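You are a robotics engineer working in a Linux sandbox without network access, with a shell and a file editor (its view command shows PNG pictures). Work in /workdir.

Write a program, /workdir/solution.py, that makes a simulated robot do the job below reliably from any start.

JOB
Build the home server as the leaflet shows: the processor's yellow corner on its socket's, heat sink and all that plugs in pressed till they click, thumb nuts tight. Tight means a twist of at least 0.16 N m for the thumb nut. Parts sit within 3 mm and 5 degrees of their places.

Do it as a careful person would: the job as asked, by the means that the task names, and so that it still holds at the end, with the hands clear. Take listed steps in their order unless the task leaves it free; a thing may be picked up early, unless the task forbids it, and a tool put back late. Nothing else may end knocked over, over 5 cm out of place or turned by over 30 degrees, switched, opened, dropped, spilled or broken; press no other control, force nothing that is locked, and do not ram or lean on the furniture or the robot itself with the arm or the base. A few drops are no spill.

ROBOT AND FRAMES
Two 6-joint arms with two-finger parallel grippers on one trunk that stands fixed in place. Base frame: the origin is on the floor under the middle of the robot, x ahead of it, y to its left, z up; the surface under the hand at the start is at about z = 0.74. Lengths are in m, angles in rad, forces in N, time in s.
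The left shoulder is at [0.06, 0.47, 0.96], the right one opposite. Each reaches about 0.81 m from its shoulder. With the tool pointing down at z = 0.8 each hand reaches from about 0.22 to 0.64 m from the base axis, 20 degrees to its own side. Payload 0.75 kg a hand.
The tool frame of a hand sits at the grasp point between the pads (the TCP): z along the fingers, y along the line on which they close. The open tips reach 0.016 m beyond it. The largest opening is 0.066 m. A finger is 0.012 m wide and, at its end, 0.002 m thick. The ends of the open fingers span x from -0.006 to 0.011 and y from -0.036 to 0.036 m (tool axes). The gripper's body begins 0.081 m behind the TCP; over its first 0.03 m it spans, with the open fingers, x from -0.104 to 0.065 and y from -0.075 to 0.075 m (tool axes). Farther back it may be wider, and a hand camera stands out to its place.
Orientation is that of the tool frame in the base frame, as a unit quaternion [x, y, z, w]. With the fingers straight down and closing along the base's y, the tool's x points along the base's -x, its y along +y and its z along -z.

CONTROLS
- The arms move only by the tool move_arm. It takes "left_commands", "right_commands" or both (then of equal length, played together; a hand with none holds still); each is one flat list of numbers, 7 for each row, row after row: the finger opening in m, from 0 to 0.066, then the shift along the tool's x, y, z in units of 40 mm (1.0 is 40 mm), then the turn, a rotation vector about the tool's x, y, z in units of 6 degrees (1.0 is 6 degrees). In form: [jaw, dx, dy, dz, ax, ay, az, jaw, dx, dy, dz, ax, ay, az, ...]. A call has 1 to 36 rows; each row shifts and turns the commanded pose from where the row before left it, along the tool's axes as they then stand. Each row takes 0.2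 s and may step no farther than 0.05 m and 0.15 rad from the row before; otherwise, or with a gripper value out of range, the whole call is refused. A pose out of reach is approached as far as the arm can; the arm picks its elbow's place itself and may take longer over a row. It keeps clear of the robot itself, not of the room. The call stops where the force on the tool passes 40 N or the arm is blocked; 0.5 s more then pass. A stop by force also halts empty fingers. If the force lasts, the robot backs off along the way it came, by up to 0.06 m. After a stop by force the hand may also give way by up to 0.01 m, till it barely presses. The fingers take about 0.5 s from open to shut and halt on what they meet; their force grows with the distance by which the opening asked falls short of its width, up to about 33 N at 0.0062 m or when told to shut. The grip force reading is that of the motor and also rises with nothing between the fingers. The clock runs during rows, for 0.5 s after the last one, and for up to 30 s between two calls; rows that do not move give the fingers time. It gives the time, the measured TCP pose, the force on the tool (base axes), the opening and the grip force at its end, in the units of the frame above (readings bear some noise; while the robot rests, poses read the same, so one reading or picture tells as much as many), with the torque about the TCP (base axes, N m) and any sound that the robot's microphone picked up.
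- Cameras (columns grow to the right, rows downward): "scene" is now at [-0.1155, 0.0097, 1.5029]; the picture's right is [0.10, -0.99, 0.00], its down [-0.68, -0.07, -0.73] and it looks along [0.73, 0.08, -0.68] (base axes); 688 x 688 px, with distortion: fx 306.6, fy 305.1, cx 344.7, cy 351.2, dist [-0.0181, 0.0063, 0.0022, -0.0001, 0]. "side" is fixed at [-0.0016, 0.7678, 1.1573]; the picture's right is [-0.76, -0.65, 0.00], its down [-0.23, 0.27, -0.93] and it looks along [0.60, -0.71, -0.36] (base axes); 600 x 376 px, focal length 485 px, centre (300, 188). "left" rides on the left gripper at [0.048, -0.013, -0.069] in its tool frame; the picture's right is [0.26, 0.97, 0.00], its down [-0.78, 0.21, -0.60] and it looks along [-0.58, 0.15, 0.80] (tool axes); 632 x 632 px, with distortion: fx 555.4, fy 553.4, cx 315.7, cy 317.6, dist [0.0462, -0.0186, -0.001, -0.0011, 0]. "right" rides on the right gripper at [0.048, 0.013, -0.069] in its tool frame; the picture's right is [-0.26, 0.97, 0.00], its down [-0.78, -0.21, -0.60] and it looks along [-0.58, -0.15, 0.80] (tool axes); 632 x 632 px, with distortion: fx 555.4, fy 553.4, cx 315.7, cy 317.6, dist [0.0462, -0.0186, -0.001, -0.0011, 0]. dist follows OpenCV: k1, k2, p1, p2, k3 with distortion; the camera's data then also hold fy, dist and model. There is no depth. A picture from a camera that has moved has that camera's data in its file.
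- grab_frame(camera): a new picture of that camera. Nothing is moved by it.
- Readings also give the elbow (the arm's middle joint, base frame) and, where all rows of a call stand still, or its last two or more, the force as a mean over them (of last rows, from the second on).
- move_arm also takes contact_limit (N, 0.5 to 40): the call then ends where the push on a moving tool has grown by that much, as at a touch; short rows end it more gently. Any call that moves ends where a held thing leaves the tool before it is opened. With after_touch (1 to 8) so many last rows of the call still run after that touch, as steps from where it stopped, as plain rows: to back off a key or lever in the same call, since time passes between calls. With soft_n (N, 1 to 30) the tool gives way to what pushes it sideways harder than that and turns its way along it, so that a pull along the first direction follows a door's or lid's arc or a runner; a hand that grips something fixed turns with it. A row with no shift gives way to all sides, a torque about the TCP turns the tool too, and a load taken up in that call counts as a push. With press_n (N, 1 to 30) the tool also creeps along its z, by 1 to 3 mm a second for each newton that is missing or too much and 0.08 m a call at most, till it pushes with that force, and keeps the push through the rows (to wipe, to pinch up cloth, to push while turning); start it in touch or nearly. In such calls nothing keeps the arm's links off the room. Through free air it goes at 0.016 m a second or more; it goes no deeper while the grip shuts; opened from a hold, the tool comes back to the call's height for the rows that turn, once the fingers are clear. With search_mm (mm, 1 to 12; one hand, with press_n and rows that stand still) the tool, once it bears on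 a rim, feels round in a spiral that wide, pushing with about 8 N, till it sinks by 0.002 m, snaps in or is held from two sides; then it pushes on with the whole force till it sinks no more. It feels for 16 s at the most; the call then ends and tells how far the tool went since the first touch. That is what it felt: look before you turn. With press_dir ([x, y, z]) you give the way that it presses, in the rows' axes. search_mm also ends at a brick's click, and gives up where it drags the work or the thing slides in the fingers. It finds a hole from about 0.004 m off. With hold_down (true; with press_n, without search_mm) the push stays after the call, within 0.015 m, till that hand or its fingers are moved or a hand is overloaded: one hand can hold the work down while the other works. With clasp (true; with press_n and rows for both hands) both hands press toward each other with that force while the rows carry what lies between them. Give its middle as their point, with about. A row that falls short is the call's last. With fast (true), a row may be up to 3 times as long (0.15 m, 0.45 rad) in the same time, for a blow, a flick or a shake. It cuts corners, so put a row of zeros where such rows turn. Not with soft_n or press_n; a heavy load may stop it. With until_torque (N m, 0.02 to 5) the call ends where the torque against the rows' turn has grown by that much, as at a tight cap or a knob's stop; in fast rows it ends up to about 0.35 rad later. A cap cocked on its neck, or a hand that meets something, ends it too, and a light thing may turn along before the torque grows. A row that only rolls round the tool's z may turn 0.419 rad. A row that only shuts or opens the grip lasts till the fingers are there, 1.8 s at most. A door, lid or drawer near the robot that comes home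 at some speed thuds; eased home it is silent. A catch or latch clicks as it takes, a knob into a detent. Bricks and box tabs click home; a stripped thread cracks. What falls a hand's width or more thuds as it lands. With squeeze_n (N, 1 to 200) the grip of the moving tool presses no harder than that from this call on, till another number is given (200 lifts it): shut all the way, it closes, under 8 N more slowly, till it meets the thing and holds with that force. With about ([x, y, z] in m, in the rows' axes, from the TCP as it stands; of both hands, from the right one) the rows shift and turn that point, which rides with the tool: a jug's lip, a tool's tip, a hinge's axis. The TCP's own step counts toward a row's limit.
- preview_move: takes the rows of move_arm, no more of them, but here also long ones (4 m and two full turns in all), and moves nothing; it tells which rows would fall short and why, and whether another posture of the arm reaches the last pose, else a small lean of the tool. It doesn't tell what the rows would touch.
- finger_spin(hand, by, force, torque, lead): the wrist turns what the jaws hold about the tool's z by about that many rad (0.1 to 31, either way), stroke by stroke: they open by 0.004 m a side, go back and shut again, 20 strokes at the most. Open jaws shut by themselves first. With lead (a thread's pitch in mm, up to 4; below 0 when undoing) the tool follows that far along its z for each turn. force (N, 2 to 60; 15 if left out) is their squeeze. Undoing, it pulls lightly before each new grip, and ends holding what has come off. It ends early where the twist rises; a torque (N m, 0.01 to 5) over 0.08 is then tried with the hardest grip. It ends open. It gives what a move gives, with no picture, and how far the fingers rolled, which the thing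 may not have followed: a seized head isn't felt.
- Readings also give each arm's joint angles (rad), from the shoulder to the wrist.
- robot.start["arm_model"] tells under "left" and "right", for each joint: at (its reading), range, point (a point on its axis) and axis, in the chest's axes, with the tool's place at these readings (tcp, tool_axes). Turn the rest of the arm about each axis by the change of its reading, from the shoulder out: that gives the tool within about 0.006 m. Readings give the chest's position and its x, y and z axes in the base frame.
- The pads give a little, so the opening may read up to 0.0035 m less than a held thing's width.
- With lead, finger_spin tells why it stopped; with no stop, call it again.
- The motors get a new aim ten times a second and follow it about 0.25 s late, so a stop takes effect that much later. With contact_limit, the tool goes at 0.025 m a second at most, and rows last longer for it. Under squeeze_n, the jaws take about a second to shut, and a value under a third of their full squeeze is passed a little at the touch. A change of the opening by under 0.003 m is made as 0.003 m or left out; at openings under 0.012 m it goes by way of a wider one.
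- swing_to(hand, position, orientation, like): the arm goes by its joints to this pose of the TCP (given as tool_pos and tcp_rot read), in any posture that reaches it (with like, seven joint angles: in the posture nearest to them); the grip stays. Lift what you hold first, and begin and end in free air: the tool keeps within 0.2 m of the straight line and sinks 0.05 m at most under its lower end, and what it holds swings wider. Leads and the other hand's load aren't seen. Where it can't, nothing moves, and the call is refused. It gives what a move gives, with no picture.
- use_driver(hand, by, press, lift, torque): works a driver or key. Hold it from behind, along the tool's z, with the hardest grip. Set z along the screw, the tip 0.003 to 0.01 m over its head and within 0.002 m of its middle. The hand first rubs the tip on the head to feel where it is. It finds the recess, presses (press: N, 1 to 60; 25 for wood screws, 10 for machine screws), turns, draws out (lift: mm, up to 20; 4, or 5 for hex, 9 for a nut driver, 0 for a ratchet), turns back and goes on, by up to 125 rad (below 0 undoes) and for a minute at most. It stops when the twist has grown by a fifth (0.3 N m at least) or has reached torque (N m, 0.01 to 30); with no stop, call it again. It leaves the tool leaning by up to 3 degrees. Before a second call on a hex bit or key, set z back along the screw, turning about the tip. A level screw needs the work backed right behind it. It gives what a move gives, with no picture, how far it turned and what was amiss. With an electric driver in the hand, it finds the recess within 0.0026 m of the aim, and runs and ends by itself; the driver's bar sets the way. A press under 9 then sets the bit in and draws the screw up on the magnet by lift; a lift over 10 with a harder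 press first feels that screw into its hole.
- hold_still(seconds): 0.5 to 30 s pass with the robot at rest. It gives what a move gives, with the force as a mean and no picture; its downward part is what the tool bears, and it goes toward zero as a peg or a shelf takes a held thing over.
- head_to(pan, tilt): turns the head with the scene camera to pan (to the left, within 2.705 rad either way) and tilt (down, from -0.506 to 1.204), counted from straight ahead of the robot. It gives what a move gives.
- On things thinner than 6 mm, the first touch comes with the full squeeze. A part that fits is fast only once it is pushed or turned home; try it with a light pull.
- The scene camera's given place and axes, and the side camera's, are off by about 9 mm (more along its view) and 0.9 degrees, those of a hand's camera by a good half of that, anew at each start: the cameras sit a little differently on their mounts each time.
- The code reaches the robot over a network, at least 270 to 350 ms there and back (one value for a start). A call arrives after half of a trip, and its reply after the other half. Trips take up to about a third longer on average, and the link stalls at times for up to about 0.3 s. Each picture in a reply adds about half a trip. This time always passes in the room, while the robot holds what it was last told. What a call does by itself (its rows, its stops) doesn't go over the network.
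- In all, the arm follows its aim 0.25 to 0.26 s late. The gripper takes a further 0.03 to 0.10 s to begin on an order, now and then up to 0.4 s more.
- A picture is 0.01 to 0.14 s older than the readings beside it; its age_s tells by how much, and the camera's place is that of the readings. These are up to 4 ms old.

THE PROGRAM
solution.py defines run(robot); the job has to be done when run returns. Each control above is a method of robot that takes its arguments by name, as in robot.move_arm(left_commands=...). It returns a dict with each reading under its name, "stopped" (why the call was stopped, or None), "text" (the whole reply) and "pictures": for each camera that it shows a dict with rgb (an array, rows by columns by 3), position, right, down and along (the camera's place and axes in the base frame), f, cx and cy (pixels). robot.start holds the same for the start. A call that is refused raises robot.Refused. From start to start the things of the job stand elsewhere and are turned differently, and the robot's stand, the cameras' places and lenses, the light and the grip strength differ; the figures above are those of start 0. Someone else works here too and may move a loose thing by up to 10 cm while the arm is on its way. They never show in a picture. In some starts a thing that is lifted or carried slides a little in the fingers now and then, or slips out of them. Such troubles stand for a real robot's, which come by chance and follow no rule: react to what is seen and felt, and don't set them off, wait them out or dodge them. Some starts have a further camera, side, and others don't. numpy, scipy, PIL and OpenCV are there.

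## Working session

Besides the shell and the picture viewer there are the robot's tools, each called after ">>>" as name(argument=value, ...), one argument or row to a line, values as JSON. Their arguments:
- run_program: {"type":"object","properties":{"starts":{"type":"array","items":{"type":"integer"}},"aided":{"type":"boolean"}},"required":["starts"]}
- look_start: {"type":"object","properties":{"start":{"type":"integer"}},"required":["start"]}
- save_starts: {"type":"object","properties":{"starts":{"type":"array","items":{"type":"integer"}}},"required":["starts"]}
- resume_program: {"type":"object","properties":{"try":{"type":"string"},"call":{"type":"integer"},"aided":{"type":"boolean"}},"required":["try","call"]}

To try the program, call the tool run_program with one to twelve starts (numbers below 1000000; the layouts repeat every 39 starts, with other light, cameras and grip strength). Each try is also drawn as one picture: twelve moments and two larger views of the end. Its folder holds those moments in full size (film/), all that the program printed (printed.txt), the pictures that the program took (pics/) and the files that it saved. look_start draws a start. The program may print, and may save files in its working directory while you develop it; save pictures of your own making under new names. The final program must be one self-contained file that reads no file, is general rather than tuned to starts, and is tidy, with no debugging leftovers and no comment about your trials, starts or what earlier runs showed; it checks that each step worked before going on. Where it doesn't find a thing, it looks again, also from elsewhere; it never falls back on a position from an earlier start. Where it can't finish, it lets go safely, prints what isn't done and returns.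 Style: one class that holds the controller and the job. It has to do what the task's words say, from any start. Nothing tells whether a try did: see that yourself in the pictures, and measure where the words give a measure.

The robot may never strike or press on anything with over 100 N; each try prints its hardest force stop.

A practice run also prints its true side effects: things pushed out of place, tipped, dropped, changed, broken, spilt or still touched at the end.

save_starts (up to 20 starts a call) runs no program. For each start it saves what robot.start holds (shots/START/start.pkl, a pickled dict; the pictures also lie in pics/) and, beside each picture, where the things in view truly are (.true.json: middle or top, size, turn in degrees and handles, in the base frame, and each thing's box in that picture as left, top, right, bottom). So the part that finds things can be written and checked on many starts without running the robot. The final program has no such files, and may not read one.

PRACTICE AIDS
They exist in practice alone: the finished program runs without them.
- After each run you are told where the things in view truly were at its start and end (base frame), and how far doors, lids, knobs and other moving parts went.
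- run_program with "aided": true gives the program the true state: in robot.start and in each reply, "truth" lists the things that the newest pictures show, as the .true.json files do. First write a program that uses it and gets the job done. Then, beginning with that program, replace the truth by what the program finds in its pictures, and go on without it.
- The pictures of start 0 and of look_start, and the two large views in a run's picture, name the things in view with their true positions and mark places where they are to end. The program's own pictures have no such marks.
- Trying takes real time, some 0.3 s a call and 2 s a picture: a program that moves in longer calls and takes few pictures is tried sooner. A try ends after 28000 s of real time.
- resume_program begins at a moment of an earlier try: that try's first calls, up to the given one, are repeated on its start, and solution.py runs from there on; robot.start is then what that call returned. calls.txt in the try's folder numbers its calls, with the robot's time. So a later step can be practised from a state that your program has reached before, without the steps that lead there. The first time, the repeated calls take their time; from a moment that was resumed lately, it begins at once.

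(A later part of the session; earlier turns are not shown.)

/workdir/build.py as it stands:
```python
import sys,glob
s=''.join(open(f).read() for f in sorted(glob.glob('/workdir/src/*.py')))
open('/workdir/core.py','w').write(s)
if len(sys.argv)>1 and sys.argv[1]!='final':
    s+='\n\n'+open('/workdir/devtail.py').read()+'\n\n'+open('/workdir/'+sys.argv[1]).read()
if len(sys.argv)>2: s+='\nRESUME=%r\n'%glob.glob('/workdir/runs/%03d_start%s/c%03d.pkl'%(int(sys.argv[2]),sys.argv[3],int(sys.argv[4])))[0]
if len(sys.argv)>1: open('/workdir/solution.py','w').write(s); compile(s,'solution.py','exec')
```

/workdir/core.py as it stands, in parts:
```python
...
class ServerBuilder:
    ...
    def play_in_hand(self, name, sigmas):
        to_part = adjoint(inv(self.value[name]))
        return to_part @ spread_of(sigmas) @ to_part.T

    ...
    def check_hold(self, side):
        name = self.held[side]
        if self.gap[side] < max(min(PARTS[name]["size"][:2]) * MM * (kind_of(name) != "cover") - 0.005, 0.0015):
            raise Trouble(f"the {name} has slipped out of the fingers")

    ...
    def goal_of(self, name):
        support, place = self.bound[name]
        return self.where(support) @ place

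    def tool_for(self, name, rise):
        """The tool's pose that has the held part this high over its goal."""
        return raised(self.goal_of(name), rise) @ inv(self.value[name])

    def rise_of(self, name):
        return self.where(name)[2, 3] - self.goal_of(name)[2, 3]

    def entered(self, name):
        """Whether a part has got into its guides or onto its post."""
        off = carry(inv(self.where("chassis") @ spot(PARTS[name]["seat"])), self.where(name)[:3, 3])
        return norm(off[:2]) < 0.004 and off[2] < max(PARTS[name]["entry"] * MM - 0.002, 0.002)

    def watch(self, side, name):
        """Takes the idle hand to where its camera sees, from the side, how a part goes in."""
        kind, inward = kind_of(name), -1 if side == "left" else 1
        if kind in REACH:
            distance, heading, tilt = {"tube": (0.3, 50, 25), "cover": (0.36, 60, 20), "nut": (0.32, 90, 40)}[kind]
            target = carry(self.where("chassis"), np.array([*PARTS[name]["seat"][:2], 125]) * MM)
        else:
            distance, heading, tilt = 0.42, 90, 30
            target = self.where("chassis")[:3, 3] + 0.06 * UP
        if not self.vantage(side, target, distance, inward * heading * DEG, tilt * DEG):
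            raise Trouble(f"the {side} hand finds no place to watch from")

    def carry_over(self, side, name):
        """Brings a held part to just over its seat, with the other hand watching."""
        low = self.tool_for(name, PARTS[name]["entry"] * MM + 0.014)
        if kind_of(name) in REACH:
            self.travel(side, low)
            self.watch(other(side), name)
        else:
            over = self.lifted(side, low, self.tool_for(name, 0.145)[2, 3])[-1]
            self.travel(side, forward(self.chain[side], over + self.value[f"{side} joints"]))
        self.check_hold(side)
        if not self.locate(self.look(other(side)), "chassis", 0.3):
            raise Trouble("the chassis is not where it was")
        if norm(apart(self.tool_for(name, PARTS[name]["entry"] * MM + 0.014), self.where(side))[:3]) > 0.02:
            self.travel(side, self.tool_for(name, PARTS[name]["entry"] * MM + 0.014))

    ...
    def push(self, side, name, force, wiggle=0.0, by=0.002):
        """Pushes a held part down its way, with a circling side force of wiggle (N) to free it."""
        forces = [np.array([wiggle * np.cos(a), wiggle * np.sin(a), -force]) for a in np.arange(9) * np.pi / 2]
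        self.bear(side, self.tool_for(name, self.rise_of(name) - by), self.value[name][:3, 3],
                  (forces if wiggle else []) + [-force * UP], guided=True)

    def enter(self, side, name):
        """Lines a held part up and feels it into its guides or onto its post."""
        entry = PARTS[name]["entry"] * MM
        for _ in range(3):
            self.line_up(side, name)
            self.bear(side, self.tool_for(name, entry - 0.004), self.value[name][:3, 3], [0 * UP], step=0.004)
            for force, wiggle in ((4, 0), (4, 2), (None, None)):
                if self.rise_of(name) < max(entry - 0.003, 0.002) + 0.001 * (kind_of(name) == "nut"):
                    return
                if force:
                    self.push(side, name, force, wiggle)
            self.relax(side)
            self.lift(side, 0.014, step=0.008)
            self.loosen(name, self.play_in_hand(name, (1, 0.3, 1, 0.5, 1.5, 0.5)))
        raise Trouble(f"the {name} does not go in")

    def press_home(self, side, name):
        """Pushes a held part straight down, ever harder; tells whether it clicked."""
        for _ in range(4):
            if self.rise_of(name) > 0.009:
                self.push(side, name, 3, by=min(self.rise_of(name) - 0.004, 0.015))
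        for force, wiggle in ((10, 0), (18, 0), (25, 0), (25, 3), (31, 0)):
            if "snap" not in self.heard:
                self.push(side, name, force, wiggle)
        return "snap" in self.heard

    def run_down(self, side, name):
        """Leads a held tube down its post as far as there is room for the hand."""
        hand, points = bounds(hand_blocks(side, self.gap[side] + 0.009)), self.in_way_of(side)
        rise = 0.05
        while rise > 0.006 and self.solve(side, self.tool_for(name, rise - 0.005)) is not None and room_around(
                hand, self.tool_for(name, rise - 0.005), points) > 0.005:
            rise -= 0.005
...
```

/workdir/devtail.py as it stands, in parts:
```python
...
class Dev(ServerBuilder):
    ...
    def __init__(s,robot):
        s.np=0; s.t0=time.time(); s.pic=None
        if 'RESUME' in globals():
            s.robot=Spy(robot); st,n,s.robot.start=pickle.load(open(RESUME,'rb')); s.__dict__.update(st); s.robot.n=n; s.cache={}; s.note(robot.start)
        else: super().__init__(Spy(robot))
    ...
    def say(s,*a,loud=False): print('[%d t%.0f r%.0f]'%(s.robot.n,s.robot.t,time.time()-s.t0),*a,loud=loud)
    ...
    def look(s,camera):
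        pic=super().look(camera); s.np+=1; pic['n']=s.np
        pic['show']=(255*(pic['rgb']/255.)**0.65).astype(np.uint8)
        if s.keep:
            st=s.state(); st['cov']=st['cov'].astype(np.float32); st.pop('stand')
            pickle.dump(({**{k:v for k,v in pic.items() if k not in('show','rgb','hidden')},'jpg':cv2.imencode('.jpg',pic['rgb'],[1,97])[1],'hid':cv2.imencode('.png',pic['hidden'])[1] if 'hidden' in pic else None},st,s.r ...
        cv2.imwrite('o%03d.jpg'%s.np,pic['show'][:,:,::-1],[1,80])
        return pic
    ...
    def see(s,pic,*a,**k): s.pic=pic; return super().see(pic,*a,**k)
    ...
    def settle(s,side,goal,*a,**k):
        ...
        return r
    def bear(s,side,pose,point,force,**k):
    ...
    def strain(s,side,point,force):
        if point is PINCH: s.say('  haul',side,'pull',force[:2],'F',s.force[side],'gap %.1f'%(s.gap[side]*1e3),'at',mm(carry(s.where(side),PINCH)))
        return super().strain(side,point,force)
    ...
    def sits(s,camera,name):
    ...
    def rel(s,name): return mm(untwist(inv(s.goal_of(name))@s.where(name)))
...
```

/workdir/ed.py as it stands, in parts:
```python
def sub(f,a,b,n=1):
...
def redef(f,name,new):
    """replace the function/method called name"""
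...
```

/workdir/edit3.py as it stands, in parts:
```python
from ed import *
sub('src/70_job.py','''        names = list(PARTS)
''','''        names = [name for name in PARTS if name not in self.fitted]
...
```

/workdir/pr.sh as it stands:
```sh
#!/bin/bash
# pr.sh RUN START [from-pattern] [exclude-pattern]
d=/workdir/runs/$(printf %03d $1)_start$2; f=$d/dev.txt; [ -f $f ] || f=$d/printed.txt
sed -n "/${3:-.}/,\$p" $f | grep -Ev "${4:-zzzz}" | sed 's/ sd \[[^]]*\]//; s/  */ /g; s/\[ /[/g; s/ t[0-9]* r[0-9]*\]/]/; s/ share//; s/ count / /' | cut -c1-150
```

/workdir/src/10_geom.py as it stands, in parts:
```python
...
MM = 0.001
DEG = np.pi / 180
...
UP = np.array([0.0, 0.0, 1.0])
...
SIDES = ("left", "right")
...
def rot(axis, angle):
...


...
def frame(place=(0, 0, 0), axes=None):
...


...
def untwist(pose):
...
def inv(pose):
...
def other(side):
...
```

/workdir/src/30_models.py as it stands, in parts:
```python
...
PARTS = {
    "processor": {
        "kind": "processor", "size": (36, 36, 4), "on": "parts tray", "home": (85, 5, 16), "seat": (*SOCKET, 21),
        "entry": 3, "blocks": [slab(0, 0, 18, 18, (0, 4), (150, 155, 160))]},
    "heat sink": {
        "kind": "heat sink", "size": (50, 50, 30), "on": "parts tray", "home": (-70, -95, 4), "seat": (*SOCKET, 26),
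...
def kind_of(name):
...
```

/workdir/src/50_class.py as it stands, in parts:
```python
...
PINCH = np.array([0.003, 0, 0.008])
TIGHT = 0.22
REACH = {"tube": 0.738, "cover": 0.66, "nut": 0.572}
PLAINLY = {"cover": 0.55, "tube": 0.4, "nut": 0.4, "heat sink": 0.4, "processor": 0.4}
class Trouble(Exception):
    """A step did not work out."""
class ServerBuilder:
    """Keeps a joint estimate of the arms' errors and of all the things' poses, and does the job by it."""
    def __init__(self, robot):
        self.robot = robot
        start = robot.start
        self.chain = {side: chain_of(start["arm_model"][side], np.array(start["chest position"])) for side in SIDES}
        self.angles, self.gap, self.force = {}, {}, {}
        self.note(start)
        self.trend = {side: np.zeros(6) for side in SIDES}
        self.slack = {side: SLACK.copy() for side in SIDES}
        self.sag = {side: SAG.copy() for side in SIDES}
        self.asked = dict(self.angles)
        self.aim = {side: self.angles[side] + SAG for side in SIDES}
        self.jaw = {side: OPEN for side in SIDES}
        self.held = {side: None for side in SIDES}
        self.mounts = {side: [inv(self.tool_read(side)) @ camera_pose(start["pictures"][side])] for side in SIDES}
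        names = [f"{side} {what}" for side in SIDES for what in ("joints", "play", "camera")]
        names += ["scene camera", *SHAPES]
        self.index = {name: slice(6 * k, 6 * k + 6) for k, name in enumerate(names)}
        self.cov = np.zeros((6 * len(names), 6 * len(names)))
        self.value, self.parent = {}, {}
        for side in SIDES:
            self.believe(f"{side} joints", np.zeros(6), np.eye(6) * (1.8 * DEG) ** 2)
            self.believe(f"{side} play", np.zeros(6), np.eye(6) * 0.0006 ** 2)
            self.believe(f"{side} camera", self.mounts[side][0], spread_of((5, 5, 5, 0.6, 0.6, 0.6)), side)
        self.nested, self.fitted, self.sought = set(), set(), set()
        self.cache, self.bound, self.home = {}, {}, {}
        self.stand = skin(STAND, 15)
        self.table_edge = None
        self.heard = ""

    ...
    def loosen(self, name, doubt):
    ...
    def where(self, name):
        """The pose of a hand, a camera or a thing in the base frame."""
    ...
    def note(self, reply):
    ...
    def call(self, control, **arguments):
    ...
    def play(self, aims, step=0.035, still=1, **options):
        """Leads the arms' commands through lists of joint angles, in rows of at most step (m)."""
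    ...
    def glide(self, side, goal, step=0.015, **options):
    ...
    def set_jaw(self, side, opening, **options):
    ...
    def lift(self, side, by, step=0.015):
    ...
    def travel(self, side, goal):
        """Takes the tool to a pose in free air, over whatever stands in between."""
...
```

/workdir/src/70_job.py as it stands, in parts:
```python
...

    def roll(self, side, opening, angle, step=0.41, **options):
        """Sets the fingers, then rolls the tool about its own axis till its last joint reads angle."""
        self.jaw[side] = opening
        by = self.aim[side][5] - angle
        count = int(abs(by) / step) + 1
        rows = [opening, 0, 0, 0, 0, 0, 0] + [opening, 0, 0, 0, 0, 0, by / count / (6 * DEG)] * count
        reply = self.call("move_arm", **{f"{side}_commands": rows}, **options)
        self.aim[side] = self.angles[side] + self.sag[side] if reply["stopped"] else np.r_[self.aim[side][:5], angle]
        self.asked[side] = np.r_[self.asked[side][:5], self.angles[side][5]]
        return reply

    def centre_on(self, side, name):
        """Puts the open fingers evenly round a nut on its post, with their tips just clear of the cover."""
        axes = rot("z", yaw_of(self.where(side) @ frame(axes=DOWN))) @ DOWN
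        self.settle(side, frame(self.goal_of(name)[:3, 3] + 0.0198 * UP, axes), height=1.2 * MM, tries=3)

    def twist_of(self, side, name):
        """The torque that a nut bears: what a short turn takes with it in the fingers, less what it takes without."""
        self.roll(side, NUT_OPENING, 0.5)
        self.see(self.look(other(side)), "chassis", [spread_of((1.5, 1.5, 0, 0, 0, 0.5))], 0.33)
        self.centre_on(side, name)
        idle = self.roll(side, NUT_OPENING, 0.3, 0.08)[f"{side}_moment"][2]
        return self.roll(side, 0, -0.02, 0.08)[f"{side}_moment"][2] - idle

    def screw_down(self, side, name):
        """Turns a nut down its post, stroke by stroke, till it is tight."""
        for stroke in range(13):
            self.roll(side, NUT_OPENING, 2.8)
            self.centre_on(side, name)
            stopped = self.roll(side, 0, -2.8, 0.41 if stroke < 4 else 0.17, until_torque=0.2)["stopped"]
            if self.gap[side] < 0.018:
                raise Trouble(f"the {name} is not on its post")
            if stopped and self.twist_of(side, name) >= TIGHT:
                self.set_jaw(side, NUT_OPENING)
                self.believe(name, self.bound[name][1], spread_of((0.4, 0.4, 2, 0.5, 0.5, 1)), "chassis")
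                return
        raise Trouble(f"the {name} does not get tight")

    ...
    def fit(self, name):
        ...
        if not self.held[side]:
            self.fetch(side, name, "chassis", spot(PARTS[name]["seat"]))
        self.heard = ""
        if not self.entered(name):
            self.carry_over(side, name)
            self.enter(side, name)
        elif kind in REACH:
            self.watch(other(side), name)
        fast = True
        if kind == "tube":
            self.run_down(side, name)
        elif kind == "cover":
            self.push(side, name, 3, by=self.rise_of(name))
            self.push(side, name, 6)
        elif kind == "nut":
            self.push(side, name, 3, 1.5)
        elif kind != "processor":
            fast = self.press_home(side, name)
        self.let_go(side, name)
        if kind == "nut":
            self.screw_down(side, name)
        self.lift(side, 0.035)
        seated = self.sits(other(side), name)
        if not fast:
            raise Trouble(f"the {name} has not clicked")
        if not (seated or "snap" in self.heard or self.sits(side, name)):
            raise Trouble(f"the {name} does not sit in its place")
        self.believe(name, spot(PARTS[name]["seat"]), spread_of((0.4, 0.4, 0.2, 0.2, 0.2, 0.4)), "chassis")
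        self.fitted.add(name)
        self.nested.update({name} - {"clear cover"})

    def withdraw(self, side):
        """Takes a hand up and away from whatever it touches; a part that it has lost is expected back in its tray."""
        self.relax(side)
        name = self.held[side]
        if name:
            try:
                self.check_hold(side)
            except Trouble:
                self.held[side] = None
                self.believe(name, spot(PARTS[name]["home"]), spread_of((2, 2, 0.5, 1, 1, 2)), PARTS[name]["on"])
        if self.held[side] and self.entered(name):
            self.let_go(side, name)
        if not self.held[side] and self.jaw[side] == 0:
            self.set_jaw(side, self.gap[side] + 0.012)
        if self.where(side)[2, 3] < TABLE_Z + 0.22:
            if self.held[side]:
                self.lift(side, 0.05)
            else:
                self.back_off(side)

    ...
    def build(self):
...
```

```bash
cd /workdir && cp -r src old/src28 && python3 - <<'E'
from ed import *
J='src/70_job.py'
redef(J,'roll','''
    def roll(self, side, opening, angle, step=0.41, **options):
        """Sets the fingers, then rolls the tool about its own axis to an angle, counted clockwise from mid-range."""
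        way = np.sign(self.chain[side]["axis"][5] @ self.chain[side]["tool"][:3, 2])
        self.jaw[side] = opening
        by = angle - way * self.aim[side][5]
        count = int(abs(by) / step) + 1
        rows = [opening, 0, 0, 0, 0, 0, 0] + [opening, 0, 0, 0, 0, 0, by / count / (6 * DEG)] * count
        reply = self.call("move_arm", **{f"{side}_commands": rows}, **options)
        self.aim[side] = np.r_[self.aim[side][:5], way * angle]
        if reply["stopped"]:
            self.aim[side] = self.angles[side] + self.sag[side]
        self.asked[side] = np.r_[self.asked[side][:5], self.angles[side][5]]
        return reply
''')
sub(J,'NUT_OPENING, 0.5)','NUT_OPENING, -0.5)')
sub(J,'NUT_OPENING, 0.3, 0.08','NUT_OPENING, -0.3, 0.08')
sub(J,'0, -0.02, 0.08','0, 0.02, 0.08')
sub(J,'NUT_OPENING, 2.8)','NUT_OPENING, -2.8)')
sub(J,'side, 0, -2.8, 0.41','side, 0, 2.8, 0.41')
sub('p','''    def watch(self, side, name):
        """Takes the idle hand to where its camera sees, from the side, how a part goes in."""''','''    def watch(self, side, name, turn=0):
        """Takes the idle hand to where its camera sees, from the side, how a part goes in."""''')
sub('p','inward * heading * DEG','inward * (heading + turn) * DEG')
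redef('p','line_up','''
    def sight(self, side, name):
        """Finds out by eye how a held part lies in the fingers, and where its seat is."""
        kind = kind_of(name)
        eyes = SIDES if kind == "nut" else (other(side),) if kind in ("card", "tube", "cover") else (side,)
        self.check_hold(side)
        slides = [self.play_in_hand(name, (s, 0.05, s, 0.05, s, 0.05)) for s in (0.2, 3)]
        for camera in eyes if kind == "tube" else dict.fromkeys((side, *eyes)):
            pic = self.look(camera)
            self.see(pic, "chassis", least=0.33)
            if camera in eyes and not self.see(pic, name, slides, enough=1):
                self.see(pic, name, [self.play_in_hand(name, (7, 0.1, 7, 0.1, 8, 0.1))], 0.5)

    def line_up(self, side, name):
        """Puts a held part just over its seat; a tube's end is looked at from two sides."""
        for turn, rise, within in ((75, 0.006, 1.5 * MM), (0, 0.003, 0.7 * MM)):
            if kind_of(name) == "tube":
                self.watch(other(side), name, turn)
            self.sight(side, name)
            self.settle(side, self.tool_for(name, PARTS[name]["entry"] * MM + rise), self.value[name][:3, 3],
                        within, 2 * MM)
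''')
redef('p','enter','''
    def enter(self, side, name):
        """Lines a held part up and feels it into its guides or onto its post."""
        kind, entry = kind_of(name), PARTS[name]["entry"] * MM
        inside = max(entry - 0.003, 0.002) + 0.0015 * (kind == "nut")
        for _ in range(4):
            self.line_up(side, name)
            self.bear(side, self.tool_for(name, entry - 0.004), self.value[name][:3, 3], [0 * UP], step=0.004)
            # A tube would swivel in the fingers if it were rubbed about on its post.
            for wiggle in (0,) if kind == "tube" else (0, 2):
                if self.rise_of(name) > inside:
                    self.push(side, name, 4, wiggle)
            if kind == "tube" and self.rise_of(name) <= inside:
                self.glide(side, self.tool_for(name, entry - 0.015), step=0.008, free=False)
                self.sight(side, name)
            if self.rise_of(name) <= inside and (kind != "tube" or self.entered(name)):
                return
            self.relax(side)
            self.lift(side, entry + 0.013 - self.rise_of(name), step=0.008)
            self.loosen(name, self.play_in_hand(name, (1, 0.3, 1, 0.5, 1.5, 0.5)))
        raise Trouble(f"the {name} does not go in")
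''')
redef('p','press_home','''
    def press_home(self, side, name):
        """Pushes a held part straight down, ever harder till it clicks, and then once more."""
        for _ in range(4):
            if self.rise_of(name) > 0.009:
                self.push(side, name, 3, by=min(self.rise_of(name) - 0.004, 0.015))
        for force, wiggle in ((10, 0), (18, 0), (25, 0), (25, 3), (31, 0)):
            self.push(side, name, force, wiggle)
            if self.has_clicked():
                self.push(side, name, min(force + 5, 31))
                return

    def has_clicked(self):
        """Whether a click has been heard, and no pop of a catch letting go since."""
        return self.heard.rfind("snap") > self.heard.rfind("pop")
''')
redef('c','relax','''
    def relax(self, side, lean=0.0):
        """Takes the load off a hand where it is, but for a lean (N) downward."""
        self.trend[side], self.asked[side] = np.zeros(6), self.angles[side]
        self.play({side: [self.angles[side] + self.sag[side] + self.strain(side, np.zeros(3), -lean * UP)]}, step=0.02)
''')
sub('p','''        self.relax(side)
        self.set_jaw(side, self.gap[side] + 0.009)''','''        self.relax(side, 3 * self.has_clicked())
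        self.set_jaw(side, self.gap[side] + 0.009)''')
sub('p','''            self.travel(side, low)
            self.watch(other(side), name)''','''            self.travel(side, low)
            self.watch(other(side), name, 75 * (kind_of(name) == "tube"))''')
sub(J,'''        fast = True
''','')
sub(J,"fast = self.press_home","self.press_home")
sub(J,'''        if not fast:
            raise Trouble(f"the {name} has not clicked")
        if not (seated or "snap" in self.heard or self.sits(side, name)):''','''        if kind in PLUGS and not self.has_clicked() and ("pop" in self.heard or name not in self.clicked):
            self.clicked.update({name} if "snap" in self.heard else ())
            raise Trouble(f"the {name} has not clicked")
        if not (seated or self.has_clicked() or self.sits(side, name)):''')
sub(J,'elif kind != "processor":','elif kind in PLUGS:')
sub('c','self.nested, self.fitted, self.sought = set(), set(), set()','self.nested, self.fitted, self.clicked, self.sought = set(), set(), set(), set()')
sub('c','REACH = {','PLUGS = ("heat sink", "card", "stick")\nREACH = {')
sub('devtail.py',"s.cache={}; s.note(robot.start)","s.cache={}; s.note(robot.start); s.__dict__.setdefault('clicked',set())")
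sub('devtail.py',"if point is PINCH: s.say","if point is PINCH: s.say")
E
cat > e11.py <<'E'
def experiment(d):
    orig=d.let_go
    def pull(side,name,tag):
        r0=d.rise_of(name)
        d.bear(side,d.tool_for(name,r0+0.002),d.value[name][:3,3],[3*UP],guided=True)
        d.say('PULL',tag,name,'%.1f -> %.1f'%(r0*1e3,d.rise_of(name)*1e3),loud=True)
        d.push(side,name,3,by=d.rise_of(name)-r0+0.001)
    def let_go(side,name):
        if kind_of(name)=='nut' and d.entered(name):
            d.relax(side,2); q=d.angles[side][5]
            r=d.roll(side,0,2.8); d.say('rolled',q,d.rel(name),loud=True)
            d.bound[name]=('chassis',d.bound[name][1]@frame(axes=rot('z',untwist(inv(d.goal_of(name))@d.where(name))[5])))
            pull(side,name,'after')
        orig(side,name)
    d.let_go=let_go
    d.build()
E
python3 build.py e11.py 28 21 575
```

```text
(no output)
```

>>> resume_program(
  try="028_start21",
  call=575,
  aided=true,
)

```text
start 21: the program ran to its end; ended at 1214 s after 0 calls; force stops 0; side effects: none; picture: runs/029_start21/film.png
truly, at the start (base frame, m): server chassis middle [0.542, 0.078, 0.81], turned -93.0 degrees; processor middle [0.55, 0.28, 0.758], turned -84.0 degrees; spacer tube middle [0.651, -0.114, 0.803], turned -92.0 degrees; spacer tube middle [0.649, -0.174, 0.803], turned -92.0 degrees; spacer tube middle [0.646, -0.234, 0.803], turned -92.0 degrees; spacer tube middle [0.644, -0.294, 0.803], turned -92.0 degrees; clear cover middle [0.5, -0.198, 0.771], turned -92.0 degrees; heat sink middle [0.434, 0.424, 0.759], turned -84.0 degrees; memory module middle [0.53, 0.459, 0.762], turned -84.0 degrees; memory module middle [0.535, 0.42, 0.762], turned -84.0 degrees; boot stick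 middle [0.644, 0.291, 0.765], turned -84.0 degrees; network card middle [0.539, 0.38, 0.775], turned -84.0 degrees; controller card middle [0.543, 0.34, 0.777], turned -84.0 degrees; red drive middle [0.634, 0.39, 0.797], turned -84.0 degrees; yellow drive middle [0.625, 0.47, 0.797], turned -84.0 degrees; blue drive middle [0.638, 0.35, 0.797], turned -84.0 degrees
truly, at the end (base frame, m): server chassis middle [0.446, -0.045, 0.81], turned -89.0 degrees; processor middle [0.406, 0.007, 0.763], turned -89.0 degrees; spacer tube middle [0.527, 0.058, 0.807], turned -14.0 degrees; spacer tube middle [0.529, -0.146, 0.807], turned -108.0 degrees; spacer tube middle [0.363, 0.056, 0.807], turned -46.0 degrees; spacer tube middle [0.365, -0.148, 0.807], turned -15.0 degrees; clear cover middle [0.447, -0.044, 0.88], turned -89.0 degrees; heat sink middle [0.405, 0.006, 0.781], turned -89.0 degrees; memory module middle [0.406, -0.054, 0.775], turned -89.0 degrees; memory module middle [0.406, -0.081, 0.775], turned -89.0 degrees; boot stick middle [0.486, 0.031, 0.777], turned -90.0 degrees; network card middle [0.407, -0.11, 0.787], turned -89.0 degrees; controller card middle [0.487, -0.117, 0.789], turned -89.0 degrees; red drive middle [0.486, 0.0, 0.81], turned -89.0 degrees; yellow drive middle [0.487, -0.028, 0.81], turned -89.0 degrees; blue drive middle [0.487, -0.056, 0.81], turned -89.0 degrees
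Traceback (most recent call last):
  File "solution.py", line 1955, in run
    try: experiment(d)
         ~~~~~~~~~~^^^
  File "solution.py", line 1975, in experiment
    d.build()
    ~~~~~~~^^
  File "solution.py", line 1836, in build
    self.persist(lambda: self.install(names), names[0])
    ~~~~~~~~~~~~^^^^^^^^^^^^^^^^^^^^^^^^^^^^^^^^^^^^^^^
  File "solution.py", line 1808, in persist
    return step()
  File "solution.py", line 1836, in <lambda>
    self.persist(lambda: self.install(names), names[0])
                         ~~~~~~~~~~~~^^^^^^^
  File "solution.py", line 1928, in install
    s.mark('install '+names[0]); super().install(names); s.tr(names[0])
    ~~~~~~^^^^^^^^^^^^^^^^^^^^^
  File "solution.py", line 1882, in mark
    pickle.dump((s.state(),s.robot.n,{k:v for k,v in s.robot.start.items() if k!='pictures'}),open('c%03d.pkl'%s.robot.n,'wb')); s.say('MARK',tag)
    ~~~~~~~~~~~^^^^^^^^^^^^^^^^^^^^^^^^^^^^^^^^^^^^^^^^^^^^^^^^^^^^^^^^^^^^^^^^^^^^^^^^^^^^^^^^^^^^^^^^^^^^^^^^^^^^^^^^^^^^^^^^
AttributeError: Can't get local object 'experiment.<locals>.let_go'

[575 t0 r0] end
```

```bash
cd /workdir && cat > e11.py <<'E'
def pull(d,side,name,tag):
    r0=d.rise_of(name)
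    d.bear(side,d.tool_for(name,r0+0.002),d.value[name][:3,3],[3*UP],guided=True)
    d.say('PULL',tag,name,'%.1f -> %.1f'%(r0*1e3,d.rise_of(name)*1e3),loud=True)
    d.push(side,name,3,by=d.rise_of(name)-r0+0.001)
def let_go(d,side,name):
    if kind_of(name)=='nut' and d.entered(name):
        d.relax(side,2); q=d.angles[side][5]
        r=d.roll(side,0,2.8); d.say('rolled',q,d.rel(name),loud=True)
        d.bound[name]=('chassis',d.bound[name][1]@frame(axes=rot('z',untwist(inv(d.goal_of(name))@d.where(name))[5])))
        pull(d,side,name,'after')
    ServerBuilder.let_go(d,side,name)
Dev.let_go=let_go
def experiment(d): d.build()
E
python3 build.py e11.py 28 21 575
```

```text
(no output)
```

>>> resume_program(
  try="028_start21",
  call=575,
  aided=true,
)

```text
start 21: the program ran to its end; ended at 2380 s after 488 calls; force stops 0; side effects: none; picture: runs/030_start21/film.png
truly, at the start (base frame, m): server chassis middle [0.542, 0.078, 0.81], turned -93.0 degrees; processor middle [0.55, 0.28, 0.758], turned -84.0 degrees; spacer tube middle [0.651, -0.114, 0.803], turned -92.0 degrees; spacer tube middle [0.649, -0.174, 0.803], turned -92.0 degrees; spacer tube middle [0.646, -0.234, 0.803], turned -92.0 degrees; spacer tube middle [0.644, -0.294, 0.803], turned -92.0 degrees; clear cover middle [0.5, -0.198, 0.771], turned -92.0 degrees; heat sink middle [0.434, 0.424, 0.759], turned -84.0 degrees; memory module middle [0.53, 0.459, 0.762], turned -84.0 degrees; memory module middle [0.535, 0.42, 0.762], turned -84.0 degrees; boot stick middle [0.644, 0.291, 0.765], turned -84.0 degrees; network card middle [0.539, 0.38, 0.775], turned -84.0 degrees; controller card middle [0.543, 0.34, 0.777], turned -84.0 degrees; red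 drive middle [0.634, 0.39, 0.797], turned -84.0 degrees; yellow drive middle [0.625, 0.47, 0.797], turned -84.0 degrees; blue drive middle [0.638, 0.35, 0.797], turned -84.0 degrees
truly, at the end (base frame, m): server chassis middle [0.448, 0.071, 0.81], turned -87.0 degrees; spacer tube middle [0.525, 0.178, 0.807], turned -15.0 degrees; spacer tube middle [0.536, -0.026, 0.807], turned -106.0 degrees; spacer tube middle [0.361, 0.169, 0.807], turned -44.0 degrees; spacer tube middle [0.372, -0.035, 0.807], turned -13.0 degrees; clear cover middle [0.449, 0.072, 0.879], turned -87.0 degrees; heat sink middle [0.406, 0.121, 0.781], turned -87.0 degrees; memory module middle [0.409, 0.061, 0.775], turned -87.0 degrees; memory module middle [0.41, 0.034, 0.775], turned -87.0 degrees; boot stick middle [0.485, 0.149, 0.777], turned -87.0 degrees; network card middle [0.412, 0.005, 0.787], turned -87.0 degrees; controller card middle [0.493, 0.001, 0.789], turned -87.0 degrees; red drive middle [0.487, 0.118, 0.81], turned -87.0 degrees; yellow drive middle [0.488, 0.09, 0.81], turned -87.0 degrees; blue drive middle [0.49, 0.062, 0.81], turned -87.0 degrees; silver drive middle [0.491, 0.034, 0.81], turned -87.0 degrees
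Trouble: the near right thumb nut is not where it was
[675 t1449 r148] REGROUP near right thumb nut
[731 t1593 r251] rolled -0.23600005791837297 [  -4.4   -1.4    6.2   26.3   -2.0 -169.6]
[732 t1596 r254] PULL after near right thumb nut 6.2 -> 12.7
   !call 828 move_arm stopped in row 13 (left hand): the held thing left the tool; the commanded pose is now the measured one
Trouble: the near left thumb nut is not on its post
[828 t1824 r425] REGROUP near left thumb nut
[886 t1961 r547] rolled -0.02100002987561812 [   0.1    1.3    8.8   20.6   40.4 -151.2]
[887 t1964 r549] PULL after near left thumb nut 8.8 -> 41.2
   !call 974 move_arm stopped in row 1 (left hand): the arm was blocked; the commanded pose is now the measured one
Trouble: the far left thumb nut is not where it was
[986 t2207 r758] REGROUP far left thumb nut
Trouble: the fingers missed the far left thumb nut
[1005 t2250 r784] REGROUP far left thumb nut
Trouble: the fingers missed the far left thumb nut
[1024 t2290 r808] REGROUP far left thumb nut
Trouble: the fingers missed the far left thumb nut
[1040 t2328 r834] REGROUP far left thumb nut
Trouble: the fingers missed the far left thumb nut
Stopped: the far left thumb nut could not be fitted. Not done: far left thumb nut.
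[1063 t2380 r866] end
```

```bash
cd /workdir && ./pr.sh 30 21 . 'pic .* (chassis|parts tray)' | head -175
```

```text
[575] edge 0.344
[575] POS chassis [443.8 -47.2 740.4] yaw -89.3 tilt 0.1
[575] POS parts tray [530.6 362.1 740.2] yaw -83.6 tilt 0.1
[575] POS cover tray [446.6 -318.4 742.1] yaw -93.7 tilt 0.1
[575] POS clear cover [443.8 -47.0 866.4] yaw -89.3 tilt 0.1
[575] left joints [-0.3 0.3 -0.3 1. 1.5 -3.4] eye [46.8 -13.1 -71.3]
[575] right joints [-0.3 -0.2 0.2 1.1 0.5 1.5] eye [51.3 17.2 -77.4]
[575] MARK install far right thumb nut
[576] GRIP left far right thumb nut merit 0.72 [0.0 0.0 18.5] tilt 0
[578] pic 131 left far right thumb nut 0.43 41 move [0.1 -0.0 0.0 0.0 0.0 0.0]
[578] pic 131 left far right thumb nut 0.43 41 move [0.1 -0.1 0.1 -0.1 0.0 -0.0]
[580] settle 2 [-5.3 -3.6 -28.7 0.1 0.2 0.3] -> [0.7 -0.2 1.5 -0.3 0.8 -0.1]
[584] settle 3 [-1.2 1.9 -4.6 -0.0 0.6 0.2] -> [0.4 0.5 0.1 0.4 -0.8 -0.1]
[588] pic 132 left far right thumb nut 0.51 33 move [-0.1 -0.3 0.2 0.9 -0.5 -0.3]
[588] pic 132 left far right thumb nut 0.49 31 move [-0.0 -1.2 1.2 -0.6 -0.1 0.3]
[592] settle 4 [3.9 0.7 -11.0 0.4 0.5 0.9] -> [-0.2 0.2 0.8 -0.0 1.7 -0.4]
[593] bear [-0. -0. -2.] F [-2.1 2.1 4.4] [0.1 0.5 1.4 0.6 -0.6 -0.0] gap 23.7
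[597] GRIP right far right thumb nut merit 0.57 [0.0 0.0 18.5] tilt 0
[599] pic 133 right far right thumb nut 0.62 55 move [0.1 2.9 1.6 0.1 0.1 -2.2]
[603] settle 4 [3.8 -2.9 -12.9 1.2 -0.8 -2.3] -> [-0.2 -0.1 1.5 0.5 1.5 0.1]
[608] settle 4 [-4.2 1.3 -4.0 -0.1 0.2 0.0] -> [-0.8 -1.6 -0.7 -0.9 -1.0 0.1]
[614] pic 135 right far right thumb nut 0.50 31 move [-0.5 -0.4 -0.2 0.0 0.2 0.5]
[614] pic 135 right far right thumb nut 0.49 30 move [-4.5 0.3 -4.4 0.1 6.3 1.3]
[615] pic 136 left far right thumb nut 0.39 13 move [-0.3 -0.0 -1.1 0.0 0.0 0.0]
[615] pic 136 left far right thumb nut 0.49 11 move [-0.2 -0.0 4.2 -0.3 -3.2 -0.0]
[617] settle 2 [-2.8 3.8 -11.3 1.6 -2.7 -0.0] -> [0.2 -0.2 -1.4 -1.1 -0.6 -0.1]
[618] pic 137 right far right thumb nut 0.46 28 move [0.7 0.1 -2.6 -0.3 4.6 -1.0]
[618] pic 137 right far right thumb nut 0.46 28 move [1.8 -0.1 -1.7 0.0 2.5 0.7]
[619] pic 138 left far right thumb nut 0.33 7 move [-0.2 0.0 0.2 0.0 0.4 0.0]
[619] pic 138 left far right thumb nut 0.40 8 move [-1.0 -0.2 0.8 -0.2 2.0 -0.9]
[619] pic 138 left far right thumb nut 0.58 4 move [-1.7 -0.0 6.8 -0.0 21.2 0.5]
[623] settle 4 [1.8 2.5 -1.7 -3.5 3.0 1.0] -> [0.0 -0.7 4.6 -0.9 -0.9 -0.3]
[624] bear [0. 0. 0.] F [-17.4 -11.9 -4.6] [-0.2 -1.0 8.4 -1.2 -0.4 0.3] gap 22.7
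[625] bear [1.5 0. -3. ] F [-2.3 -1.9 1.1] [-0.3 -0.8 8.1 0.1 -0.5 -0.2] gap 22.7
[627] MARK screw far right thumb nut
[628] roll jaw 34 to -2.80 q6 -2.787 Mz -0.09 gap 34.9 
[631] settle 3 [-3.5 -3.3 -11.0 1.2 -0.9 -0.0] -> [0.8 0.7 -1.9 0.3 1.0 -0.1]
[632] roll jaw 0 to 2.80 q6 2.782 Mz 0.10 gap 23.7 
[633] roll jaw 34 to -2.80 q6 -2.796 Mz -0.10 gap 33.9 
[636] settle 3 [-1.9 -0.5 -3.5 -0.3 1.7 0.0] -> [-0.5 -0.1 0.9 -0.2 1.4 0.0]
[637] roll jaw 0 to 2.80 q6 2.787 Mz 0.12 gap 23.0 
[638] roll jaw 34 to -2.80 q6 -2.791 Mz -0.10 gap 33.9 
[641] settle 3 [1.2 -1.0 1.2 -0.3 1.2 0.0] -> [0.4 0.2 1.7 0.1 1.5 -0.2]
[642] roll jaw 0 to 2.80 q6 2.784 Mz 0.11 gap 22.7 
[643] roll jaw 34 to -2.80 q6 -2.793 Mz -0.09 gap 33.9 
[646] settle 3 [1.0 0.3 -1.4 0.1 1.8 0.0] -> [1.5 0.9 0.6 0.0 1.9 0.0]
[647] roll jaw 0 to 2.80 q6 2.782 Mz 0.16 gap 23.0 
[648] roll jaw 34 to -2.80 q6 -2.798 Mz -0.06 gap 33.9 
[651] settle 3 [-0.5 -1.1 -2.6 -0.4 2.5 0.0] -> [1.1 0.6 1.2 -0.1 2.2 0.1]
[652] roll jaw 0 to 2.80 q6 2.780 Mz 0.08 gap 23.0 
[653] roll jaw 34 to -2.80 q6 -2.794 Mz -0.10 gap 33.9 
[656] settle 3 [-0.7 -1.5 -2.6 -0.3 2.9 0.0] -> [0.4 0.7 -0.8 0.2 2.7 -0.0]
[657] roll jaw 0 to 2.80 q6 2.784 Mz 0.14 gap 23.0 
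[658] roll jaw 34 to -2.80 q6 -2.796 Mz -0.07 gap 33.9 
[661] settle 3 [0.7 -0.6 -2.5 -0.0 2.8 0.0] -> [1.5 1.0 4.0 1.6 0.9 -0.0]
 !call 662 move_arm stopped in row 33 (right hand): the torque grew by the amount asked; the commanded pose is now the measured one
[662] roll jaw 0 to 2.80 q6 2.340 Mz -0.41 gap 23.0 stop
[663] roll jaw 34 to -0.50 q6 -0.513 Mz -0.05 gap 33.9 
[667] settle 3 [-1.9 -3.6 1.2 1.5 0.8 -0.0] -> [0.5 0.0 0.1 1.0 -1.5 -0.6]
[668] roll jaw 34 to -0.30 q6 -0.330 Mz 0.12 gap 33.9 
[669] roll jaw 0 to 0.02 q6 -0.021 Mz 0.46 gap 23.0 
[669] TWIST 0.34 far right thumb nut
[672] pic 140 left far right thumb nut 0.46 45 move [-0.1 -0.2 -0.3 0.0 0.3 0.7]
[672] pic 140 left far right thumb nut 0.52 54 move [0.0 -0.2 -0.1 0.5 -0.7 -0.0]
[672] SITS far right thumb nut True [-0.1 -0.1 -0.3 0.0 0.3 0.6]
[672] MARK install near right thumb nut
[673] GRIP left near right thumb nut merit 0.77 [0.0 0.0 18.5] tilt 0
[675] pic 141 left near right thumb nut 0.36 34 move [-0.1 -0.2 0.0 -0.0 -0.0 -0.0]
[675] pic 141 left near right thumb nut 0.35 33 move [-0.1 -0.2 0.0 -0.0 0.0 3.3]
Trouble: the near right thumb nut is not where it was
[675] REGROUP near right thumb nut
[675] MARK regroup
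[681] HUNT 142 chassis False 
[683] HUNT 143 chassis False 
[685] pic 144 left near right thumb nut 0.59 61 move [-0.1 0.1 0.0 0.0 -0.0 0.0]
[685] pic 144 left near right thumb nut 0.60 61 move [-0.1 0.2 -0.1 0.2 -0.0 -1.0]
[685] pic 144 left near right thumb nut 0.63 64 move [-0.7 -0.7 3.5 1.5 1.0 -0.9]
[685] HUNT 144 near right thumb nut False 
[685] pic 144 left near right thumb nut 0.60 62 move [-0.0 0.0 0.0 0.0 -0.0 -0.0]
[685] pic 144 left near right thumb nut 0.66 66 move [-0.8 -0.4 4.7 4.2 1.1 -0.1]
[685] MARK install near right thumb nut
[685] GRIP left near right thumb nut merit 0.77 [0.0 0.0 18.5] tilt 0
[687] pic 145 left near right thumb nut 0.35 33 move [0.0 -0.2 0.0 0.0 -0.0 -0.0]
[687] pic 145 left near right thumb nut 0.34 31 move [0.1 -0.3 0.3 -0.2 -0.2 -0.2]
[688] settle 1 [-0.9 2.2 -27.1 0.1 0.2 0.6] -> [0.5 -0.5 -1.9 -0.8 -0.8 -0.3]
[693] settle 4 [-0.0 -0.2 -3.5 0.2 0.1 0.1] -> [-0.1 -0.3 0.2 0.3 0.0 -0.0]
[697] pic 146 left near right thumb nut 0.49 31 move [-0.4 -0.9 0.7 1.0 -0.9 0.3]
[697] pic 146 left near right thumb nut 0.49 31 move [-0.8 -2.3 2.4 -1.1 0.1 -0.3]
[701] settle 4 [3.9 0.7 -10.8 1.0 0.4 0.0] -> [0.4 -0.4 4.2 0.0 1.0 -0.1]
[702] bear [-0. -0. -2.] F [-6.6 8.3 1.5] [-0.0 -0.3 0.5 0.5 -0.5 0.1] gap 23.7
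[706] GRIP right near right thumb nut merit 0.57 [0.0 0.0 18.5] tilt 0
[708] pic 147 right near right thumb nut 0.82 75 move [-0.0 0.6 1.0 -0.1 0.2 0.5]
[710] settle 2 [15.5 -1.9 -16.4 1.0 -0.8 -0.0] -> [-1.5 -0.3 -1.2 0.4 -0.5 0.1]
[713] settle 2 [-1.0 0.9 -4.6 0.1 -0.3 -0.0] -> [-0.0 -0.4 -0.5 -0.2 -0.4 -0.1]
[718] HUNT 148 chassis False 
[719] pic 149 right near right thumb nut 0.47 28 move [0.5 -0.1 0.0 0.2 -0.4 -1.1]
[719] pic 149 right near right thumb nut 0.49 30 move [-3.3 0.4 -4.2 0.2 5.9 -0.5]
[720] pic 150 left near right thumb nut 0.34 20 move [-0.3 0.1 -0.5 0.1 -0.0 -0.0]
[720] pic 150 left near right thumb nut 0.46 22 move [2.1 -0.1 -0.4 -0.3 7.6 0.2]
[722] settle 2 [-3.7 3.4 -10.5 -5.8 3.6 1.1] -> [-0.6 -0.5 -0.4 0.1 0.3 0.2]
[723] pic 151 right near right thumb nut 0.36 21 move [-2.4 -0.5 1.1 -0.5 2.1 -0.3]
[723] pic 151 right near right thumb nut 0.50 31 move [-4.3 0.4 -3.3 0.4 -2.6 0.5]
[724] pic 152 left near right thumb nut 0.32 18 move [0.9 -0.1 1.9 0.1 -0.1 -0.0]
[724] pic 152 left near right thumb nut 0.48 19 move [4.2 0.4 2.6 0.0 3.8 0.7]
[725] settle 1 [-0.8 0.3 -2.9 -0.7 1.2 -0.9] -> [-0.2 -0.3 -0.1 0.3 0.2 -0.1]
[726] bear [0. 0. 0.] F [-5. -5.8 2.7] [-0.8 -0.1 9.5 0.2 -0.4 -0.1] gap 22.7
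[727] bear [-0. -0. -4.] F [-5.4 -6.6 4.1] [-0.9 -0.1 9.5 0.2 -0.4 0.1] gap 22.7
[728] bear [2. 0. -4.] F [-5.5 -6.1 2.8] [1.2 -0.3 7.5 -0.3 -1.0 0.4] gap 22.7
[729] bear [1.5 0. -3. ] F [-7.5 -8.7 5.5] [1.3 -0.2 7.2 -0.4 -1.1 0.3] gap 22.7
[731] roll jaw 0 to 2.80 q6 2.766 Mz 0.13 gap 22.7 
[731] rolled -0.23600005791837297 [-4.4 -1.4 6.2 26.3 -2.0 -169.6]
[732] bear [0. 0. 3.] F [12.8 15.9 -9. ] [-8.0 3.1 12.7 -0.7 0.6 -0.8] gap 22.7
[732] PULL after near right thumb nut 6.2 -> 12.7
[733] bear [-0. -0. -3.] F [-11.3 -9.6 6.5] [-2.9 3.3 6.9 0.5 0.7 0.2] gap 22.7
[735] MARK screw near right thumb nut
[736] roll jaw 34 to -2.80 q6 -2.819 Mz -0.07 gap 34.9 
[739] settle 3 [5.5 6.1 -6.5 -7.6 2.2 -0.3] -> [0.4 -0.6 0.1 -0.8 -0.1 -0.1]
 !call 740 move_arm stopped in row 6 (right hand): the torque grew by the amount asked; the commanded pose is now the measured one
[740] roll jaw 0 to 2.80 q6 -1.045 Mz -0.05 gap 18.6 stop
[741] roll jaw 34 to -0.50 q6 -0.536 Mz 0.14 gap 33.6 
[745] settle 3 [-3.3 8.5 1.3 1.8 -1.6 0.0] -> [-0.2 -1.5 0.7 0.8 -1.3 -0.0]
[746] roll jaw 34 to -0.30 q6 -0.335 Mz 0.10 gap 33.6 
[747] roll jaw 0 to 0.02 q6 -0.014 Mz 0.15 gap 23.7 
[747] TWIST 0.05 near right thumb nut
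[748] roll jaw 34 to -2.80 q6 -2.812 Mz -0.13 gap 33.9 
[751] settle 3 [-1.0 -2.6 0.3 0.6 -1.2 -0.0] -> [-1.6 -0.7 -0.2 1.5 -1.1 -0.1]
[752] roll jaw 0 to 2.80 q6 2.759 Mz 0.12 gap 22.7 
[753] roll jaw 34 to -2.80 q6 -2.817 Mz -0.04 gap 33.9 
[756] settle 3 [-0.2 -1.4 0.3 1.7 -1.3 -0.0] -> [-0.2 -0.2 0.5 2.0 -1.4 -0.1]
[757] roll jaw 0 to 2.80 q6 2.761 Mz 0.18 gap 22.7 
[758] roll jaw 34 to -2.80 q6 -2.813 Mz -0.12 gap 33.9 
[761] settle 3 [0.5 -0.3 0.5 2.2 -1.4 -0.0] -> [0.0 -0.3 0.5 2.4 -1.2 0.1]
[762] roll jaw 0 to 2.80 q6 2.763 Mz 0.15 gap 22.7 
[763] roll jaw 34 to -2.80 q6 -2.820 Mz -0.13 gap 33.9 
[766] settle 3 [-0.6 -1.7 1.0 2.1 -1.1 -0.0] -> [-0.2 -0.2 0.8 2.6 -1.2 0.3]
[767] roll jaw 0 to 2.80 q6 2.770 Mz 0.09 gap 22.7 
[768] roll jaw 34 to -2.80 q6 -2.817 Mz -0.07 gap 33.9 
[771] settle 3 [-0.6 -1.5 0.9 2.4 -1.1 -0.0] -> [1.0 0.7 -0.2 -0.0 1.4 0.1]
[772] roll jaw 0 to 2.80 q6 2.763 Mz 0.09 gap 22.7 
[773] roll jaw 34 to -2.80 q6 -2.813 Mz -0.03 gap 33.9 
[776] settle 3 [0.3 0.5 -0.4 -0.4 1.8 0.0] -> [0.1 0.1 -0.5 -0.8 2.2 -0.0]
[777] roll jaw 0 to 2.80 q6 2.758 Mz 0.17 gap 22.7 
[778] roll jaw 34 to -2.80 q6 -2.812 Mz -0.06 gap 33.9 
[781] settle 3 [0.5 0.9 -1.2 -0.6 2.1 0.0] -> [0.1 0.5 -1.6 -0.8 2.2 0.0]
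 !call 782 move_arm stopped in row 18 (right hand): the torque grew by the amount asked; the commanded pose is now the measured one
[782] roll jaw 0 to 2.80 q6 -0.183 Mz -0.17 gap 23.0 stop
[783] roll jaw 34 to -0.50 q6 -0.527 Mz -0.13 gap 33.9 
[787] settle 3 [1.2 -0.5 -1.4 -0.8 2.0 0.0] -> [0.9 0.5 -0.7 -0.6 2.2 -0.3]
[788] roll jaw 34 to -0.30 q6 -0.346 Mz 0.17 gap 33.9 
[789] roll jaw 0 to 0.02 q6 -0.037 Mz 0.42 gap 23.0 
[789] TWIST 0.25 near right thumb nut
[792] pic 155 left near right thumb nut 0.64 66 move [-0.1 0.4 -0.5 -0.0 -0.0 -0.0]
[792] SITS near right thumb nut True [-0.1 0.3 -0.5 -0.0 -0.0 0.0]
[792] MARK install near left thumb nut
[793] GRIP left near left thumb nut merit 0.91 [0.0 0.0 18.5] tilt 0
[795] pic 156 left near left thumb nut 0.41 39 move [-0.1 -0.1 0.1 -0.0 0.0 -0.0]
[795] pic 156 left near left thumb nut 0.43 41 move [-0.1 -0.2 0.5 0.0 0.1 1.2]
[797] settle 2 [-4.2 -0.1 -32.5 0.3 0.4 0.1] -> [1.2 -0.3 1.7 0.7 0.2 -0.2]
[800] settle 2 [-1.4 0.1 -3.3 0.0 0.5 0.1] -> [0.3 0.5 -0.1 -0.0 -0.5 0.2]
[806] pic 158 left near left thumb nut 0.47 29 move [0.2 -0.2 0.7 0.6 0.2 0.2]
[806] pic 158 left near left thumb nut 0.43 28 move [0.9 1.2 -0.8 2.9 -1.4 -0.2]
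[807] pic 159 right near left thumb nut 0.31 19 move [-0.0 0.3 -0.2 -0.0 -0.0 -0.0]
[807] pic 159 right near left thumb nut 0.47 12 move [-5.5 -10.1 3.9 -1.0 0.7 -0.1]
[811] settle 4 [7.9 -8.7 -8.0 -1.4 -0.2 0.0] -> [1.0 -1.4 -0.1 0.4 1.6 0.1]
[812] pic 160 left near left thumb nut 0.09 5 move [0.7 1.4 -0.7 4.4 -2.7 0.2]
[812] pic 160 left near left thumb nut 0.44 27 move [4.9 7.9 -1.1 -1.9 0.9 -0.4]
[813] pic 161 right near left thumb nut 0.19 9 move [-0.1 -0.0 0.2 0.0 -0.1 -0.0]
[813] pic 161 right near left thumb nut 0.49 13 move [-4.0 -7.8 2.0 2.2 -1.8 -0.9]
[817] settle 4 [0.9 -0.6 -4.1 1.4 1.3 1.4] -> [0.6 -0.4 1.5 1.0 1.3 -0.2]
[818] bear [0. 0. 0.] F [-7.1 10.6 4.1] [0.2 -0.2 11.2 1.6 -0.2 0.2] gap 23.7
[819] bear [-0. -0. -4.] F [-9.4 12. 3.4] [-0.1 0.0 11.2 -0.0 0.0 -0.1] gap 23.7
[820] bear [2. 0. -4.] F [-6.4 9.2 -0.4] [-7.4 4.5 6.2 -0.4 0.2 0.6] gap 23.7
[821] bear [1.5 0. -3. ] F [5.8 -6.3 -4.2] [-1.9 4.2 5.3 0.9 -0.4 -0.0] gap 23.7
[823] MARK screw near left thumb nut
[824] roll jaw 34 to -2.80 q6 2.789 Mz -0.08 gap 32.6 
```

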